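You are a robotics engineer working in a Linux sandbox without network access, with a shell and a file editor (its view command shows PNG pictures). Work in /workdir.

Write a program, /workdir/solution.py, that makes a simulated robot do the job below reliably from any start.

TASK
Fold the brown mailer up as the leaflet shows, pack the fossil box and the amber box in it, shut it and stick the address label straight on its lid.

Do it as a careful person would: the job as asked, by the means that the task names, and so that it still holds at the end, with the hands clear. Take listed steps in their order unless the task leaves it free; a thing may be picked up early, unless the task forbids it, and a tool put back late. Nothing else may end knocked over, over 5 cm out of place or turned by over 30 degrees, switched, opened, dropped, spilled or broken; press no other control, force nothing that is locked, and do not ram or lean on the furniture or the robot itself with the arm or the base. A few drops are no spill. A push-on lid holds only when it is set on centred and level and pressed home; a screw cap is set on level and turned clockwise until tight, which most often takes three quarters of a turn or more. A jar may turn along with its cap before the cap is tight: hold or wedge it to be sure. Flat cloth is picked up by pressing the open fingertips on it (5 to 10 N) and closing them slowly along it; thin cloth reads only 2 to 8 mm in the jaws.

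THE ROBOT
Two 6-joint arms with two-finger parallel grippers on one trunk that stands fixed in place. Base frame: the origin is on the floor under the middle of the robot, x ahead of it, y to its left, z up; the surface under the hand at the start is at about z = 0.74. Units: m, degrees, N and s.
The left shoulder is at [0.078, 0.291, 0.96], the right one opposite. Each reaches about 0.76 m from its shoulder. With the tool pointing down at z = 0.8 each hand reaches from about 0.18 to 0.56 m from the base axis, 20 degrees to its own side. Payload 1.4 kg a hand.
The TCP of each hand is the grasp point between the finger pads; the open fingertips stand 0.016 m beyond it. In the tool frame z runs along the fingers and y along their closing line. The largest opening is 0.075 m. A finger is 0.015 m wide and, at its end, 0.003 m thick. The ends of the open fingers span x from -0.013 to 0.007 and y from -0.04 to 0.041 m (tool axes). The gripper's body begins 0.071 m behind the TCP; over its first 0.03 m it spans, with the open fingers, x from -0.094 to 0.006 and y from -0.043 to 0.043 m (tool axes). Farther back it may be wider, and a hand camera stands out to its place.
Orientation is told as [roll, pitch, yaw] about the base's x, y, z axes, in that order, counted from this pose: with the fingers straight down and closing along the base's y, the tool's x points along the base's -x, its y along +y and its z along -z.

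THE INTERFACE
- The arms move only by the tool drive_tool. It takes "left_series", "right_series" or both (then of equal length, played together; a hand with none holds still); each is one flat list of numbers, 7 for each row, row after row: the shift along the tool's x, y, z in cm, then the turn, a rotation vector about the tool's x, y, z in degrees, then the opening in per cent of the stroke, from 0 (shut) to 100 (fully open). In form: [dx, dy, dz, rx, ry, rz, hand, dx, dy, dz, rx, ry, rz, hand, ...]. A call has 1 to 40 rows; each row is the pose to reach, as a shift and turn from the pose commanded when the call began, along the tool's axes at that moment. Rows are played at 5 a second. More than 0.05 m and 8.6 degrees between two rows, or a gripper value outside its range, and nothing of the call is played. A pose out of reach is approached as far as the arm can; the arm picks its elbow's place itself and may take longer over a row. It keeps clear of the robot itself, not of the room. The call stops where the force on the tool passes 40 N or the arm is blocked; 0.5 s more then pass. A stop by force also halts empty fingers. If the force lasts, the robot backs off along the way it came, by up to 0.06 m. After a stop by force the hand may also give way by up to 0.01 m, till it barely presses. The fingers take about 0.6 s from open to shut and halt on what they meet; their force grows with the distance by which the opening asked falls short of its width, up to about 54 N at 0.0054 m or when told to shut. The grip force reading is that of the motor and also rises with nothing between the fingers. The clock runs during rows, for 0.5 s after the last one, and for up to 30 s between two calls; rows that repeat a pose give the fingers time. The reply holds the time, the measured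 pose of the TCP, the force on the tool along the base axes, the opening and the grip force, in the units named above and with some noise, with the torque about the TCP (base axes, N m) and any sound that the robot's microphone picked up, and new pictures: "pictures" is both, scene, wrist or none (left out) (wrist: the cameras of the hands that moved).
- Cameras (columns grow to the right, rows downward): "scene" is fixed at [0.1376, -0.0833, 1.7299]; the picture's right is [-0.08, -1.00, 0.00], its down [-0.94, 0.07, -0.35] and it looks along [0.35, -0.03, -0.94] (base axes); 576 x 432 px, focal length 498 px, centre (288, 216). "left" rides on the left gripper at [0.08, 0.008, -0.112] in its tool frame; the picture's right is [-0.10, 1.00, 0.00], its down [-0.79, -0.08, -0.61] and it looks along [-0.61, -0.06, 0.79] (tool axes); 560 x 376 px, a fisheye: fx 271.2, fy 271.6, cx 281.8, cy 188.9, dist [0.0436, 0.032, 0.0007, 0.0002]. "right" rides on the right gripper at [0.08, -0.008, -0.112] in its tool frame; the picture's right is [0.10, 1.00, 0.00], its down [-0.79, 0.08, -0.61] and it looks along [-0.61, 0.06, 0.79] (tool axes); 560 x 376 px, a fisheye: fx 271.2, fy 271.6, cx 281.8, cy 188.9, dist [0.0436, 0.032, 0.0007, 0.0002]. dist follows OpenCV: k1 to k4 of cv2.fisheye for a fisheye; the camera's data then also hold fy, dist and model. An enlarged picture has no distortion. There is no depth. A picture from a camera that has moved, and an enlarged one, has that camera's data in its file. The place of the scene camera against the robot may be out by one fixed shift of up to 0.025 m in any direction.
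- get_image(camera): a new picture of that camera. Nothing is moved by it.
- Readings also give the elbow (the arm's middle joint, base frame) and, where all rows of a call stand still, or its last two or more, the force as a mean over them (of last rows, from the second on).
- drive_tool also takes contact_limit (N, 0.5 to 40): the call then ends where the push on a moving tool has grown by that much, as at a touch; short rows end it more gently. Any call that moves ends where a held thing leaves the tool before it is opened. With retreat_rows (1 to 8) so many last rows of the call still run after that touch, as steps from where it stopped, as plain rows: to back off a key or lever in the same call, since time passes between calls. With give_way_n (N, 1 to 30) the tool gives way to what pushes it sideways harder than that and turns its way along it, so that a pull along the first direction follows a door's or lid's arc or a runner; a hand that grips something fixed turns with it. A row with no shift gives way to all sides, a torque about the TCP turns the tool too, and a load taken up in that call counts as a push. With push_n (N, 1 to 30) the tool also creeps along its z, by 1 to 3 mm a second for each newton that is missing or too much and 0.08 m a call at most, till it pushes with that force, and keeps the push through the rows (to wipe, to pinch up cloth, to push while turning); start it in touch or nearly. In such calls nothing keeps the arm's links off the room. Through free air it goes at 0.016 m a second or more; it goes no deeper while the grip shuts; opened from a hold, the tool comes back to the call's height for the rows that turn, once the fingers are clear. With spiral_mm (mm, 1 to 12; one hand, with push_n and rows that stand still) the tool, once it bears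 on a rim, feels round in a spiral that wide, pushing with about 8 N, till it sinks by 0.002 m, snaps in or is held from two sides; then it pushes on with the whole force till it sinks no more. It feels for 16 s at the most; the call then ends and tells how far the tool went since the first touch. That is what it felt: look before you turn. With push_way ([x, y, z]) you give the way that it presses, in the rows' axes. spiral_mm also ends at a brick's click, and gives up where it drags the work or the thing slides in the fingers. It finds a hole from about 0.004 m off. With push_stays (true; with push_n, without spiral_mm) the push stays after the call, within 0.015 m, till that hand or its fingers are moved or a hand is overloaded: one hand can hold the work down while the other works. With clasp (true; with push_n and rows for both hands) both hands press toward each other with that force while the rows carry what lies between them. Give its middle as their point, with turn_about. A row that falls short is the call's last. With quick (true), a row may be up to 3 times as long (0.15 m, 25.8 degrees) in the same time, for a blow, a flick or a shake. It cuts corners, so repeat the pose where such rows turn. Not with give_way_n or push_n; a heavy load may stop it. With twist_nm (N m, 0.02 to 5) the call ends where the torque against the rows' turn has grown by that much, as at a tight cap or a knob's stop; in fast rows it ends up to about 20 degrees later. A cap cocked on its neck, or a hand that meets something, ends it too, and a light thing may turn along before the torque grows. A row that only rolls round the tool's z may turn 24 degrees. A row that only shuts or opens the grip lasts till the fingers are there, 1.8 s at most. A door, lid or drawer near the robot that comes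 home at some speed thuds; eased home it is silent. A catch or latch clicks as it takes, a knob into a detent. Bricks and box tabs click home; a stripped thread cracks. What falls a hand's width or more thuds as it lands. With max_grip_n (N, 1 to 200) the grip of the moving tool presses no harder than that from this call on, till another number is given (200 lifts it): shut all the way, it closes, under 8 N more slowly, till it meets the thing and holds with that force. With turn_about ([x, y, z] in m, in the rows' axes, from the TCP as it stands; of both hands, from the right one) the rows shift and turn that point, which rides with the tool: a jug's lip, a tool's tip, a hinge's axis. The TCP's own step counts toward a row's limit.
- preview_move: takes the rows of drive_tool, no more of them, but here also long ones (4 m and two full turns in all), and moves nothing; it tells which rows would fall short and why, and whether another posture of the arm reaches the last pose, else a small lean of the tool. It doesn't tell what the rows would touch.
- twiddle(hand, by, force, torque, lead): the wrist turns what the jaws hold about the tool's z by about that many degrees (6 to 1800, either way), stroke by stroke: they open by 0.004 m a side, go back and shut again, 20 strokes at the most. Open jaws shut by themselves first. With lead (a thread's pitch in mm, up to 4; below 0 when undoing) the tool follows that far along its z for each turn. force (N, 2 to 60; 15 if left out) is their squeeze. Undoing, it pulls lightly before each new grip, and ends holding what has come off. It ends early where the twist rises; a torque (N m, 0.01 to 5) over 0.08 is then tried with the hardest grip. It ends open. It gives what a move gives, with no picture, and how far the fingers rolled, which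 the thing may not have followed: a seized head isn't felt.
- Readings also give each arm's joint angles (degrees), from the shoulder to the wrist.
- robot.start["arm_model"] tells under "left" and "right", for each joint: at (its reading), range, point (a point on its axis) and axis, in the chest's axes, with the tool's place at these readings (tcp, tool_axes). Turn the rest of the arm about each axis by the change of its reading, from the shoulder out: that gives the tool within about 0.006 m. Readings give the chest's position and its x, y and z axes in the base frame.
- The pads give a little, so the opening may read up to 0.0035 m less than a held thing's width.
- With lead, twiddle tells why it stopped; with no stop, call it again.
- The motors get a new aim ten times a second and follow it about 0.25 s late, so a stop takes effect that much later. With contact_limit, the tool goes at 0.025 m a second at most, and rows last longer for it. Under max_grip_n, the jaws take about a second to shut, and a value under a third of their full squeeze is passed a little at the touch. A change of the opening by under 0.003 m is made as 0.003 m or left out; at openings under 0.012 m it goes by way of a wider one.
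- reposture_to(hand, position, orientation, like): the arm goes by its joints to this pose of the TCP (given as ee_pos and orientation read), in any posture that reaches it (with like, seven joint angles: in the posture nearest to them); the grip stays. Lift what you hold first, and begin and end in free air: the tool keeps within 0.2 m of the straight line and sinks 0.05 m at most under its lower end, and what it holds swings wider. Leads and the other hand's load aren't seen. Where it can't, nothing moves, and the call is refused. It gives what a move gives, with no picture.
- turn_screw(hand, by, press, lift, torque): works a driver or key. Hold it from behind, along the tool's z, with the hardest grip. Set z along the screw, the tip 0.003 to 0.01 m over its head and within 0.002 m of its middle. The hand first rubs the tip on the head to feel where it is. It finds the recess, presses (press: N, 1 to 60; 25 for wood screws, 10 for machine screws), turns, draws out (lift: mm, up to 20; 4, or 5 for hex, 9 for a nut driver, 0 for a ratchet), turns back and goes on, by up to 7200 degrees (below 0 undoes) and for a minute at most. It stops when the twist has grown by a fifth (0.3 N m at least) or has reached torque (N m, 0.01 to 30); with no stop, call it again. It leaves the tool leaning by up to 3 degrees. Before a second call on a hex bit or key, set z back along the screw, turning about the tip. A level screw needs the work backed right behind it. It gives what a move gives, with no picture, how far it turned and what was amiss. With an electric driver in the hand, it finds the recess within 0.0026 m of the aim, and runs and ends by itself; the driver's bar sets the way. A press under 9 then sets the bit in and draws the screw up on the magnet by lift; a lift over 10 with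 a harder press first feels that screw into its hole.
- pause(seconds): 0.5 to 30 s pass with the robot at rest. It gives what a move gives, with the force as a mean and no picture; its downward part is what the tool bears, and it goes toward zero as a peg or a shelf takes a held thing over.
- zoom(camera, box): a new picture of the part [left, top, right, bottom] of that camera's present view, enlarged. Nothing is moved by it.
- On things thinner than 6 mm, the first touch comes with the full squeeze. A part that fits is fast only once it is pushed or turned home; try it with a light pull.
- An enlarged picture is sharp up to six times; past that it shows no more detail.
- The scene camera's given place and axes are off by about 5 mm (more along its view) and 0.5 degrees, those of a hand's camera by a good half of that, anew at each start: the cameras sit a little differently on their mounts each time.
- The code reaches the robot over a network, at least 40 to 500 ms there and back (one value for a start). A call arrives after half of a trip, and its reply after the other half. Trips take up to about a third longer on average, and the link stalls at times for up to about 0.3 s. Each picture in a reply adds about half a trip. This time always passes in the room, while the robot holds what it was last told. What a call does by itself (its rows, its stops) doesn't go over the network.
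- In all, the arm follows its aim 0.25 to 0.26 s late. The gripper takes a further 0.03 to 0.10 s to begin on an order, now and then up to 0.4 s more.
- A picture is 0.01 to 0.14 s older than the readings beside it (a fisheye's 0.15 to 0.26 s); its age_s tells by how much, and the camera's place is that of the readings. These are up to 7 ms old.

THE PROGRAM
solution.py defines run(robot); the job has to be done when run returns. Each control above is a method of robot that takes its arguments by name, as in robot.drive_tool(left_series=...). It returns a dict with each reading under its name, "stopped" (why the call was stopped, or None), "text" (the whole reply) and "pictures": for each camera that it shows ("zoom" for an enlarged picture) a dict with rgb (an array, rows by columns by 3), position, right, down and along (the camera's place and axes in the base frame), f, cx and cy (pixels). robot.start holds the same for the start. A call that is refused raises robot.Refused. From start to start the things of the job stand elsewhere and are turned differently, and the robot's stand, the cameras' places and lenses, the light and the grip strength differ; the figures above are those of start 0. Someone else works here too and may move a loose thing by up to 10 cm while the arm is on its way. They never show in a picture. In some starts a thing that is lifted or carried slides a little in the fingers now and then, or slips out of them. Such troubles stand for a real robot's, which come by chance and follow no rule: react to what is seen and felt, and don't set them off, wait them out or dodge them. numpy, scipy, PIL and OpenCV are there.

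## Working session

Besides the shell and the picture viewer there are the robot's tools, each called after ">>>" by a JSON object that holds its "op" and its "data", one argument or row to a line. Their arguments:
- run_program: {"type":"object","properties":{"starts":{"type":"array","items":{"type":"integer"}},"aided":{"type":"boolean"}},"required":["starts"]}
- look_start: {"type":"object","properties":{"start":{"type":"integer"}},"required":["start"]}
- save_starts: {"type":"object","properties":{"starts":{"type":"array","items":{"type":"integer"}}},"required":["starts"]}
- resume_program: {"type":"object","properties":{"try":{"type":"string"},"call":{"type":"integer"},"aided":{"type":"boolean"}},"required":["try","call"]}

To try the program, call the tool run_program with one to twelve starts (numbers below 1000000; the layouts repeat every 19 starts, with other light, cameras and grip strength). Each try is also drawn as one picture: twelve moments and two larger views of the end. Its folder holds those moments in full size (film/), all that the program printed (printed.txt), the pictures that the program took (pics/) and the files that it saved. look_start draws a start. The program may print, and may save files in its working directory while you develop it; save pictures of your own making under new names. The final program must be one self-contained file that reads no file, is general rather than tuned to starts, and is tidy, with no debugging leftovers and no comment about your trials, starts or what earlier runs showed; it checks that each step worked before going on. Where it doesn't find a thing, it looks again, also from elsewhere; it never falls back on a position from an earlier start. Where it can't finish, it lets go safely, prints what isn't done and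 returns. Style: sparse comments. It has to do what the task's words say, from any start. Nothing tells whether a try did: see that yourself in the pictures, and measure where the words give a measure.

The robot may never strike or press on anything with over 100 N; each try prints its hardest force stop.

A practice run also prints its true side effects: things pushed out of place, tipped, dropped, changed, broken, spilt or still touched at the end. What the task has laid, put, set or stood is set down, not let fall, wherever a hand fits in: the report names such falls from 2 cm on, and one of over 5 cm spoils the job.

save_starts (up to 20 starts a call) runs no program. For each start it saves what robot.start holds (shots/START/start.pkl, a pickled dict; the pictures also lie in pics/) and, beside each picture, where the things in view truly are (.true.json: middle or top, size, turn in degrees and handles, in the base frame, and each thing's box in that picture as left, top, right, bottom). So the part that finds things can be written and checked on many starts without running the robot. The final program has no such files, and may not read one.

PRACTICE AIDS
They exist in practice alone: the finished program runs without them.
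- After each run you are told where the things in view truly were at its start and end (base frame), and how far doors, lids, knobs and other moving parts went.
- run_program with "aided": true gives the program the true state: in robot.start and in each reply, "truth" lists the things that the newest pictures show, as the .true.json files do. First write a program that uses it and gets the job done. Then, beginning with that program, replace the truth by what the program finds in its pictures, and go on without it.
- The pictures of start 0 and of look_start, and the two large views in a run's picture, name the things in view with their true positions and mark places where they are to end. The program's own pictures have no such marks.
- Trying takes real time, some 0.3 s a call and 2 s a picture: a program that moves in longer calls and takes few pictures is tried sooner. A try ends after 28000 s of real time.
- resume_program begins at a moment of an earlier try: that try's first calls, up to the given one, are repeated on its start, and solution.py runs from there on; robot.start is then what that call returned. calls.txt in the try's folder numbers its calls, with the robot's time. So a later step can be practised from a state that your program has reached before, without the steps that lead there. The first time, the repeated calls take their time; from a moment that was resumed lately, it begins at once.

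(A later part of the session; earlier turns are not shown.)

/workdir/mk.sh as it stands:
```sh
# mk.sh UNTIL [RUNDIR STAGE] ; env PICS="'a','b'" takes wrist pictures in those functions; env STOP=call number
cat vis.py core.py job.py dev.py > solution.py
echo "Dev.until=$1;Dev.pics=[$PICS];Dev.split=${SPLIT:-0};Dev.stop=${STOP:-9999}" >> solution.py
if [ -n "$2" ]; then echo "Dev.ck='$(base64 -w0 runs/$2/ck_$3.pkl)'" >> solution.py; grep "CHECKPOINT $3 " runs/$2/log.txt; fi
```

```bash
cd /workdir && cat vis.py; bash mk.sh None; nproc; free -g
```

```text
import re
from contextlib import suppress
from copy import copy
from functools import partial
from itertools import product
import cv2
import numpy as np
from scipy.ndimage import uniform_filter
from scipy.spatial.transform import Rotation as Rot
rad=np.radians
def Rv(v): return Rot.from_rotvec(v).as_matrix()
def rv(R): return Rot.from_matrix(R).as_rotvec()
def Rx(a): return Rv([rad(a),0,0])
def Ry(a): return Rv([0,rad(a),0])
def Rz(a): return Rv([0,0,rad(a)])
UP=np.array([0,0,1.])
def unit(v): return v/np.linalg.norm(v,axis=-1,keepdims=True)
def frame(R=np.eye(3),p=(0,0,0)):
    T=np.eye(4);T[:3,:3]=R;T[:3,3]=p;return T
def app(T,P): return np.asarray(P,float)@T[:3,:3].T+T[:3,3]
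inv=np.linalg.inv;norm=np.linalg.norm
CARD=2.8
def _panels():
    def sym(h): return h+[(x,-y) for x,y in h[::-1]]
    notch=[(-112.6+10*np.sin(a),10*np.cos(a)) for a in rad([0,30,60,85])]
    ear=[(56,82.4),(56.4,128.4),(60,132.2),(94.8,132.2),(108.5,107),(110.2,82.4)]
    wing=[(115.5,74.7),(116.5,82),(120,90),(126,98),(135,106.5),(146,114.5),(158.8,122.2),(192.4,122.2),(208.5,74.7)]
    P={'base':(None,0,0,sym([(-54,85.6),(54,85.6)])),
       'front':('base',0,-54,sym([(-54,82.4),(-112.6,82.4)]+notch)),
       'back':('base',0,54,sym([(54,82.4),(112.9,82.4)])),
       'lid':('back',0,112.9,sym([(112.9,74.7),(216,74.7)])),
       'tuck':('lid',0,216,sym([(216,69.3),(250,69.3),(258,66.5),(265,60),(268.4,50)]))}
    for s,k in((1,'L'),(-1,'R')):
        m=lambda pts,sx=1:[(sx*x,s*y) for x,y in pts]
        tab=lambda c:[(c+9.5,207.2),(c+8,209.8),(c-8,209.8),(c-9.5,207.2)]
        P['earF'+k]=('front',1,s*82.4,m(ear,-1));P['earB'+k]=('back',1,s*82.4,m(ear))
        P['wing'+k]=('lid',1,s*74.7,m(wing))
        P['outer'+k]=('base',1,s*85.6,m([(-54,85.6),(-55,90),(-55,144.7),(55,144.7),(55,90),(54,85.6)]))
        P['top'+k]=('outer'+k,1,s*144.7,m([(-51,144.7),(51,144.7),(51,151.5),(-51,151.5)]))
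        P['inner'+k]=('top'+k,1,s*151.5,m([(-51,151.5),(51,151.5),(48,207.2)]+tab(28)+tab(-28)+[(-48,207.2)]))
    return P
PANELS=_panels(); NAMES=list(PANELS)
SLOTS=[[(x+a*11.1,y+b*2.15) for a,b in((-1,-1),(1,-1),(1,1),(-1,1))] for x in(-28.2,28.2) for y in(-78.7,78.7)]
MAP=np.full((1700,1800),-1,np.int16)
def _cell(P): return (np.asarray(P)[...,:2]+[130,225])*4
for i,n in enumerate(NAMES): cv2.fillPoly(MAP,[np.round((_cell(PANELS[n][3])[:,::-1]-.5)*16).astype('i4')],i,shift=4)
for sl in SLOTS: cv2.fillPoly(MAP,[np.round((_cell(sl)[:,::-1]-.5)*16).astype('i4')],-1,shift=4)
def panel_at(P):
    c=np.clip(np.nan_to_num(_cell(P)),0,[1699,1799]).astype(int); return MAP[c[...,0],c[...,1]]
def fold(ang):
    T={}
    for n,(par,ax,at,_) in PANELS.items():
        if par is None: T[n]=np.eye(4);continue
        a=rad(ang.get(n,0))*np.sign(at); c,s=np.cos(a),np.sin(a)
        R=np.eye(3);R[ax,ax]=R[2,2]=c;R[2,ax]=s;R[ax,2]=-s
        p=np.array([0,0,CARD/2]);p[ax]=at
        T[n]=T[par]@frame(R,p-R@p)
    return T
def _edges(step=2.5):
    E=[]
    for i,poly in [(i,PANELS[n][3]) for i,n in enumerate(NAMES)]+[(0,s) for s in SLOTS]:
        poly=np.array(poly,float)
        for a,b in zip(poly,np.roll(poly,-1,0)):
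            L=np.linalg.norm(b-a);k=int(round(L/step))
            for t in(np.arange(k)+.5)/max(k,1):
                p=a+(b-a)*t;d=(b-a)/L;n=np.array([d[1],-d[0]])
                if panel_at(p+n*.8)==i:n=-n
                E.append([i,*p,*n,panel_at(p+n*.8),panel_at(p+n*3.2)])
    return np.array(E)
EDGES=_edges()
def cast(T,eye,dirs,skip=None):
    best=np.full(dirs.shape[:-1],np.inf);who=np.full(best.shape,-1)
    for i,n in enumerate(NAMES):
        Ti=inv(T[n]);o=app(Ti,eye);d=dirs@Ti[:3,:3].T
        t=(CARD/2-o[2])/np.where(abs(d[...,2])<1e-9,1e-9,d[...,2])
        ok=(t>0)&(t<best)&(panel_at(o+t[...,None]*d)==i)
        if skip is not None: ok&=skip!=i
        best=np.where(ok,t,best);who[ok]=i
    return best,who
class Cam:
    def __init__(s,c):
        U,_,V=np.linalg.svd(np.c_[c['right'],c['down'],c['along']])
        s.T=frame(U@V,np.array(c['position'])*1000);s.rgb=c['rgb'];s.raw=c
        s.f=np.array([c['f'],c.get('fy',c['f'])]);s.c=np.array([c['cx'],c['cy']])-.5
        s.k=c.get('dist') if c.get('model')=='fisheye' else None
        L=np.log(cv2.GaussianBlur(s.rgb.astype('f4'),(0,0),.7)+4)
        s.feat=np.dstack([L[...,0]-L[...,2],L.mean(2),L[...,0]-L[...,1]])
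        s.grain=np.median(abs(s.feat[2:,:,0]-s.feat[:-2,:,0])*np.exp(s.feat[1:-1,:,1]))
    def evidence(s,a,b,inner,outer,on_card):
        """How much the step from a to b looks like the card's edge."""
        tint=b[...,0]-a[...,0];light=abs(b[...,1]-a[...,1]);noise=s.grain*np.exp(-np.maximum(a[...,1],b[...,1]))
        g=np.where(on_card,light/.1,np.maximum(tint-1.5*noise,0)/.05+light/.25)-noise/.1
        return g*(inner[...,0]>s.card-.16)*((outer[...,0]>s.card-.16)|(outer[...,1]>inner[...,1]+.3))
    def px(s,P):
        xy=P[...,:2];z=P[...,2:]
        if s.k is None: return s.c+s.f*xy/np.maximum(z,1e-3)
        r=np.linalg.norm(xy,axis=-1,keepdims=True)+1e-9;t=np.arctan2(r,z);u=t*t;k=s.k
        return s.c+s.f*xy/r*t*(1+u*(k[0]+u*(k[1]+u*(k[2]+u*k[3]))))
    def ray(s,uv):
        m=(np.asarray(uv,float)-s.c)/s.f
        if s.k is None: return unit(np.concatenate([m,np.ones_like(m[...,:1])],-1))
        r=np.linalg.norm(m,axis=-1,keepdims=True)+1e-9;t=r.copy();k=s.k
        for _ in range(8):u=t*t;t=r/(1+u*(k[0]+u*(k[1]+u*(k[2]+u*k[3]))))
        return np.concatenate([m/r*np.sin(t),np.cos(t)],-1)
    def sample(s,uv,img=None):
        uv=np.clip(uv,-1e4,1e4).astype('f4')
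        return cv2.remap(s.feat if img is None else img,uv[...,0],uv[...,1],cv2.INTER_LINEAR,borderMode=cv2.BORDER_REPLICATE)
    def inside(s,uv,m=2):
        h,w=s.rgb.shape[:2];return (uv[...,0]>m)&(uv[...,0]<w-1-m)&(uv[...,1]>m)&(uv[...,1]<h-1-m)
def twist(x): return frame(Rv(x[3:6]/200),x[:3])
def dot(a,b): return (a*b).sum(-1,keepdims=True)
HINGES=NAMES[1:]
PARENT=[-1]+[NAMES.index(PANELS[n][0]) for n in HINGES]
def _line(i): return [i]+_line(PARENT[i]) if i>0 else []
OWNER=EDGES[:,0].astype(int);SLOT=(abs(EDGES[:,1])<45)&(abs(abs(EDGES[:,2])-78.7)<3)
CARRIED=np.array([[j in _line(i) for j in range(1,len(NAMES))] for i in OWNER])
CREASE=np.array([i if k>=0 and PARENT[i]==k else k if k>0 and PARENT[k]==i else 0 for i,k in EDGES[:,[0,5]].astype(int)])
class Outline:
    """The mailer's visible edges in one picture; y = camera twist (6) and crease angles."""
    def __init__(s,cam,C0,y,use=True):
        C=twist(y)@C0;eye=inv(C)[:3,3];T=fold(dict(zip(HINGES,y[6:])));TT=np.array([T[n] for n in NAMES]);A=TT[OWNER];up=A[:,:3,2]
        P=A[:,:3,0]*EDGES[:,1:2]+A[:,:3,1]*EDGES[:,2:3]+up*CARD/2+A[:,:3,3];n=A[:,:3,0]*EDGES[:,3:4]+A[:,:3,1]*EDGES[:,4:5]
        view=unit(eye-P);facing=np.sign(dot(view,up));bend=np.clip(np.r_[0,y[6:]][CREASE],0,110)[:,None]
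        hollow=(bend>20)&(facing>0);side=np.where((dot(view,n)>0)&~hollow&~SLOT[:,None],-facing,facing)
        P=P+CARD/2*(side*up-hollow*n*np.tan(rad(bend/2)));t=np.cross(n,up);out=np.cross(t,view)
        ok=use&(norm(out,axis=1)>.3)&cam.inside(cam.px(app(C,P)),6)&(app(C,P)[:,2]>20)&((CREASE==0)|(bend[:,0]>20))
        out=unit(out)*np.sign(dot(out,n+side*up*~hollow));i=np.flatnonzero(ok)
        i=i[np.diff(np.cumsum(np.minimum(norm(cam.px(app(C,P[i]+t[i]*2.5))-cam.px(app(C,P[i])),axis=1)/6,1))//1,prepend=0)>0];dist=norm(P[i]-eye,axis=1)
        depth,who=cast(T,eye,np.stack([P[i],P[i]+out[i]*2.5])-eye,np.stack([OWNER[i],0*i-1]))
        level=(abs(dot(TT[who[1],:3,2],up[i]))[:,0]>.9)&((depth[1]-1)*dist<15)
        keep=(depth[0]>1-3/dist)&((who[1]<0)|~level|SLOT[i]);i=i[keep];s.on_card=(who[1][keep]>=0)|SLOT[i];s.weight=np.where(s.on_card&~SLOT[i],.6,1);s.i=i;s.cam=cam
        Pc=app(C,P[i]);s.uv=cam.px(Pc);s.t=unit(cam.px(app(C,P[i]+t[i]*.5))-s.uv);s.n=s.t[:,::-1]*[1,-1]
        s.n*=np.sign(dot(cam.px(app(C,P[i]+out[i]*.5))-s.uv,s.n));s.P=P[i];s.Pc=Pc;s.C=C;s.T=T
    def jacobian(s,n=None):
        G=np.hstack([dot(s.cam.px(s.Pc+e*.01)-s.uv,s.n if n is None else n)/.01 for e in np.eye(3)]);cols=[]
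        for name in HINGES:
            _,ax,at,_=PANELS[name];pivot=np.array([0,0,CARD/2]);pivot[ax]=at
            axis=s.T[name][:3,1-ax]*np.sign(at)*(2*ax-1)*rad(1)
            cols.append(dot(G@s.C[:3,:3],np.cross(axis,s.P-app(s.T[name],pivot))))
        return np.hstack([G,np.cross(s.Pc,G)/200,np.hstack(cols)*CARRIED[s.i]])
    def match(s,w):
        """Offset of the best edge within w pixels, its strength, and whether the spot is in view."""
        d=np.arange(-w-3,w+3.1,.5);line=s.uv[:,None]+s.n[:,None]*d[:,None]
        f=np.mean([s.cam.sample(line+s.t[:,None]*a) for a in(-2,0,2)],0)
        g=s.cam.evidence(f[:,4:-8],f[:,8:-4],f[:,:-12],f[:,12:],s.on_card[:,None]);d=d[6:-6]
        k=(np.minimum(g,1+g/4)*np.exp(-.5*(d/w)**2)).argmax(1);r=np.arange(len(k));m=np.clip(k,1,len(d)-2)
        a,b,c=g[r,m-1],g[r,m],g[r,m+1]
        return d[m]+.5*np.clip(.5*(a-c)/np.minimum(a-2*b+c,-1e-6),-1,1),b*(k==m),f[:,0,0]>s.cam.card-.18
    def score(s,w):
        if len(s.i)==0:return 0
        off,g,seen=s.match(w);hit=np.clip(2*g-.6,0,1)*np.exp(-.5*(off/w)**2)
        return ((1.3*hit-.3)*s.weight*seen).sum()
def refine(outline,y,y0,W0,widths):
    for w in widths:
        o=outline(y)
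        if len(o.i)<10:return y,0*W0,0,0
        off,g,seen=o.match(w);J=o.jacobian()[g>.5];off=off[g>.5];dy=0*y;sg=max(.5,w/5)
        for _ in range(4):
            r=J@dy-off;W=1/(1+(r/sg)**2)**2/(3*sg)**2;H=J.T@(J*W[:,None])
            dy=dy-np.linalg.solve(H+W0,J.T@(W*r)+W0@(y+dy-y0))
        y=y+dy
    hits=(abs(r)<1).sum();return y,H,hits,hits/max(np.sum(seen),1)
RNG=np.random.default_rng(0)
def edge_distances(cam):
    """Distance to the nearest edge of card, for each of 12 directions."""
    h,w=cam.rgb.shape[:2];uv=np.dstack(np.meshgrid(np.arange(w),np.arange(h))).astype('f4');G=[]
    N=np.array([[np.cos(a),np.sin(a)] for a in rad(np.arange(0,360,30))],'f4')
    for n in N[:6]:
        f=np.mean([cam.sample(uv+n[::-1]*np.float32([a,-a])) for a in(-2,0,2)],0);f=[cam.sample(uv+n*k,f) for k in(-1,1,-3,3)]
        G.append([cam.evidence(*f,False),cam.evidence(f[1],f[0],f[3],f[2],False)])
    G=np.concatenate(np.swapaxes(G,0,1));top=G.max(0)*.85
    return np.array([cv2.distanceTransform((~((g>.6)&(g>top)&(g>=cam.sample(uv+n,g))&(g>=cam.sample(uv-n,g)))).astype('u1'),cv2.DIST_L2,3) for g,n in zip(G,N)])
def search(o,D,y0,S,count=2500):
    """A few good poses within the prior, by annealed sampling."""
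    Ju,Jv=(o.jacobian(e) for e in np.eye(2));layer=np.round(np.arctan2(o.n[:,1],o.n[:,0])/rad(30)).astype(int)%12
    L=np.linalg.cholesky(S);Ju,Jv=(Ju@L).astype('f4'),(Jv@L).astype('f4');H=(Ju.T@Ju+Jv.T@Jv)/len(Ju);e,V=np.linalg.eigh(H)
    Z=RNG.standard_normal((count,len(y0))).astype('f4')
    for s in np.geomspace(np.clip(e.sum()**.5/2,3,12),1.5,7):
        u=np.clip(o.uv[:,0]+Z@Ju.T+.5,0,D.shape[2]-1).astype(int);v=np.clip(o.uv[:,1]+Z@Jv.T+.5,0,D.shape[1]-1).astype(int)
        best=Z[np.argsort((Z*Z).sum(1)/2-1/(1+(D[layer,v,u]/s)**2)@o.weight)[:count//25]]
        Z=np.repeat(best,25,0);Z+=RNG.standard_normal(Z.shape)*np.minimum(.5,.5*s/np.sqrt(abs(e)+1e-9))*RNG.random((count,1))@V.T
    return y0+best[[0,1,5,20]]@L.T
def fit_mailer(cam,C0,y0,S):
    W0=inv(S);sd=np.sqrt(np.diag(S));cost=lambda y:(y-y0)@W0@(y-y0)/2
    o=Outline(cam,C0,y0)
    if len(o.i)<10:return y0,0*W0,0,0
    inner=cam.sample((o.uv-o.n*12)[None])[0,:,0];inner=inner[inner>.2]
    if len(inner)<10:return y0,0*W0,0,0
    cam.card=np.percentile(inner,35);firm=~(CARRIED&(sd[6:]>4)).any(1);o=Outline(cam,C0,y0,firm)
    starts=[y0]
    if len(o.i)>10:starts+=list(search(o,edge_distances(cam),y0,S))
    y=max((refine(lambda y:Outline(cam,C0,y,firm),np.where(sd>4*np.r_[[99]*6,[1]*16],y0,y),y0,W0,(6,4,3))[0] for y in starts),key=lambda y:Outline(cam,C0,y,firm).score(2)-cost(y))
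    for j in np.flatnonzero(sd[6:]>4):
        reach=abs(Outline(cam,C0,y).jacobian()[:,6+j]);step=np.clip(5/max(np.percentile(reach,97),.1),1,3)
        tries=[y+np.eye(len(y))[6+j]*(a-y[6+j]) for a in np.arange(max(-8,y0[6+j]-3*sd[6+j]),min(175,y0[6+j]+3*sd[6+j]),step)]
        y=max(tries,key=lambda y:Outline(cam,C0,y).score(4)-cost(y))
    return refine(lambda y:Outline(cam,C0,y),y,y0,W0,(5,3,2,2))
def densify(P,step):
    P=np.asarray(P,float);d=np.r_[0,np.cumsum(np.linalg.norm(np.diff(P,axis=0),axis=1))]
    return np.array([np.interp(np.arange(0,d[-1],step),d,c) for c in P.T]).T
FINGER_OUTLINE=densify([(-22.5,0,-1),(-17.2,0,5.6),(-13.6,0,9.8),(-9,0,14.4),(-6,0,16.2),(2.5,0,16.4),(4,1.2,16),(4,2.1,15.5),(4,5.7,-4)],1)
def camera_place(cam,mount,width):
    rows,rhs=[],[]
    for side in(-1,1):
        at=lambda P:cam.px(app(inv(mount),(np.array(P)+[0,width/2,0])*[1,side,1]))
        uv=at(FINGER_OUTLINE);t=unit(np.gradient(uv,axis=0));n=np.c_[t[:,1],-t[:,0]]*side;shift=np.zeros(2)
        for reach,step in((50,2),(3,.25)):
            g=np.arange(-reach,reach+.1,step);S=shift+np.stack(np.meshgrid(g,g),-1).reshape(-1,1,2)
            d=cam.sample(uv+S+n*step/2+n)[...,0]-cam.sample(uv+S-n*step/2-n)[...,0]
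            score=np.tanh(d/.3).mean(1);shift=S[score.argmax(),0]
        d=mount[:3,:3]@cam.ray(at([4,1.2,16])+shift);A=np.eye(3)-np.outer(d,d)
        rows.append(A);rhs.append(A@[4,side*(width/2+1.2),16])
    A,y=np.vstack(rows),np.concatenate(rhs);o=np.linalg.lstsq(A,y,rcond=None)[0]
    return o,np.abs(A@o-y).max(),score.max()
TABLE=740
FOSSIL,AMBER,LABEL='fossil box','amber box','address label'
SIZE={FOSSIL:(70,50,17),AMBER:(66,46,17),LABEL:(75,70,0)};FOOT={FOSSIL:745,AMBER:745,LABEL:815}
def ramp(v,a,b): return np.clip((v-a)/(b-a),0,1)
def rectangle(length,width,x=0): return np.array([(x+a*length/2,b*width/2) for a,b in((-1,-1),(1,-1),(1,1),(-1,1))])
def wood(feat): return np.median(feat[(feat[...,0]>.3)&(feat[...,1]>3.5)],0)
def likeness(feat,name,table):
    tint,light,red=np.moveaxis(feat,-1,0);grey=ramp(tint,table[0]*.75,table[0]*.45)
    if name==FOSSIL:return ramp(tint,-.08,-.3)*ramp(light,table[1]-1.6,table[1]-1.2)
    if name==AMBER:return ramp(red,table[2]+.05,table[2]+.17)*ramp(tint,table[0],table[0]+.2)
    return grey*(2*ramp(light,table[1]-.5,table[1]+.1)-1)
class Block:
    """The silhouette of a box or the label in one picture; y = camera twist (6) and the edges' bloom."""
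    def __init__(s,cam,C0,y,name):
        C=twist(y)@C0;length,width,height=SIZE[name];s.cam=cam
        corners=app(C,[(*p,z) for p in rectangle(length,width) for z in(0,height)])
        hull=corners[cv2.convexHull((corners[:,:2]/np.maximum(corners[:,2:],1)).astype('f4'),returnPoints=False)[:,0]];Pc,t=[],[]
        for a,b in zip(hull,np.roll(hull,-1,0)):
            k=int(norm(cam.px(a)-cam.px(b))/4);Pc+=[a+(b-a)*(j+1)/(k+1) for j in range(k)];t+=[unit(b-a)]*k
        Pc,t=np.reshape(Pc,(-1,3)),np.reshape(t,(-1,3));s.i=np.flatnonzero(cam.inside(cam.px(Pc),6));s.Pc=Pc[s.i];s.uv=cam.px(s.Pc)
        s.t=unit(cam.px(s.Pc+t[s.i]*.5)-s.uv);s.n=s.t[:,::-1]*[1,-1];s.n*=np.sign(dot(s.n,s.uv-cam.px(corners.mean(0))));s.bloom=3*y[6]*s.n
    def jacobian(s):
        G=np.hstack([dot(s.cam.px(s.Pc+e*.01)-s.uv,s.n)/.01 for e in np.eye(3)]);return np.c_[G,np.cross(s.Pc,G)/200,np.full(len(G),3)]
    def step(s,uv,w): return s.cam.sample(uv-s.n*w,s.cam.like)-s.cam.sample(uv+s.n*w,s.cam.like)
    def match(s,w):
        d=np.arange(-w,w+.1,.5);line=s.uv+s.bloom+s.n*d[:,None,None];g=np.mean([s.step(line+s.t*a,k) for a in(-1.5,0,1.5) for k in(1,2)],0)
        k=(g*np.exp(-.3*(d[:,None]/w)**2)).argmax(0);r=np.arange(len(k));m=np.clip(k,1,len(d)-2);a,b,c=g[m-1,r],g[m,r],g[m+1,r]
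        return d[m]+.5*np.clip(.5*(a-c)/np.minimum(a-2*b+c,-1e-6),-1,1),2*b*(k==m),k>=0
def fit_thing(cam,C0,y0,S,name):
    cam.like=likeness(cam.feat,name,wood(cam.feat)).astype('f4');outline=lambda y:Block(cam,C0,y,name);o=outline(y0)
    if len(o.i)<10:return y0,0*S,0,0
    centre=C0[:3,3];J=np.array([cam.px(app(twist(e*.01),centre))-cam.px(centre) for e in np.eye(7)]).T/.01;V=J@S@J.T
    g=np.linspace(-3.5,3.5,45);Z=np.stack(np.meshgrid(g,g),-1).reshape(-1,2);shift=Z@np.linalg.cholesky(V).T
    score=np.mean([o.step(o.uv+shift[:,None],k) for k in(2,4,7)],(0,2))-.01*(Z*Z).sum(1)
    return refine(outline,y0+S@J.T@np.linalg.solve(V,shift[score.argmax()]),y0,inv(S),(9,6,4,3,2))
CELL=3
GRID=np.stack(np.meshgrid(np.arange(0,850,CELL),np.arange(-620,620,CELL),indexing='ij'),-1)
def top_view(cam,C,z):
    uv=cam.px(app(inv(C),np.dstack([GRID,GRID[...,0]*0+z])));return cam.sample(uv),cam.inside(uv)
def paint(polygons,yaw,half):
    mask=np.zeros((2*half+1,2*half+1),'u1')
    for p in polygons:cv2.fillPoly(mask,[np.round((np.array(p)@Rz(yaw)[:2,:2].T/CELL+half)[:,::-1]*16).astype('i4')],1,shift=4)
    return mask
def best_match(template,yaws,allowed):
    """Score, x, y and yaw of the best place for a template, which yields pairs of an image and a mask to average it over."""
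    found=[]
    for yaw in yaws:
        score=sum(cv2.filter2D(image.astype('f4'),-1,mask/mask.sum(),borderType=cv2.BORDER_CONSTANT) for image,mask in template(yaw))*allowed
        found.append((score.max(),*GRID.reshape(-1,2)[score.argmax()],yaw))
    return max(found)
def grown(mask,k): return cv2.dilate(mask,cv2.getStructuringElement(cv2.MORPH_ELLIPSE,(2*k+1,2*k+1)))
def spot_mailer(cam,C,ang,near):
    top,seen=top_view(cam,C,TABLE);table=wood(top[seen]);tint=top[...,0];known=seen&(tint>table[0]*.45)&(tint<table[0]+.3)
    blur=lambda v:cv2.GaussianBlur(v.astype('f4'),(0,0),15);image=np.tanh((blur(tint*known)/(blur(known)+1e-3)-tint)/.06)*known
    T=fold(ang);panels=[app(T[n],[(*p,CARD) for p in PANELS[n][3]]) for n in NAMES];eye=C[:3,3]-[*near,TABLE]
    def template(yaw):
        e=eye@Rz(yaw);mask=paint([(e+(p-e)*e[2]/(e[2]-p[:,2:]))[:,:2] for p in panels],yaw,100)
        return(image,mask&grown(1-mask,5)),(-image,grown(mask,5)-mask)
    return best_match(template,range(-60,61,3),norm(GRID-near,axis=-1)<260)
def spot_board(cam,C):
    top,seen=top_view(cam,C,TABLE);grey=abs(likeness(top,LABEL,wood(top[seen])))**.3*seen
    def template(yaw):
        board=paint([rectangle(40,400,20)],yaw,85);return(grey,board),(-grey,paint([rectangle(70,470,5)],yaw,85)&(1-board))
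    return best_match(template,range(-30,31,3),(GRID[...,0]>450)&(abs(GRID[...,1])<250))
def spot_edge(cam,C):
    top,seen=top_view(cam,C,TABLE);bare=(top[...,0]>wood(top[seen])[0]*.5)&seen
    return GRID[(bare[:,abs(GRID[0,:,1])<200].mean(1)>.6).argmax(),0,0]
def spot_thing(cam,C,name,allowed=1):
    length,width,height=SIZE[name];top,seen=top_view(cam,C,FOOT[name]+height*.7);image=likeness(top,name,wood(top[seen]))*seen
    def template(yaw):
        mask=paint([rectangle(length,width)],yaw,55)
        if name!=LABEL:return(image,mask&grown(1-mask,4)),(-image,grown(mask,5)-mask)
        feeder=paint([rectangle(105,105,45)],yaw,55)|mask
        return(image*.7,mask),(-image*.7,feeder-mask),(-abs(image)*.7,grown(feeder,20)-grown(feeder,9))
    return best_match(template,range(-90,90,5),allowed)
2
               total        used        free      shared  buff/cache   available
Mem:               3           0           3           0           0           3
Swap:              0           0           0
```

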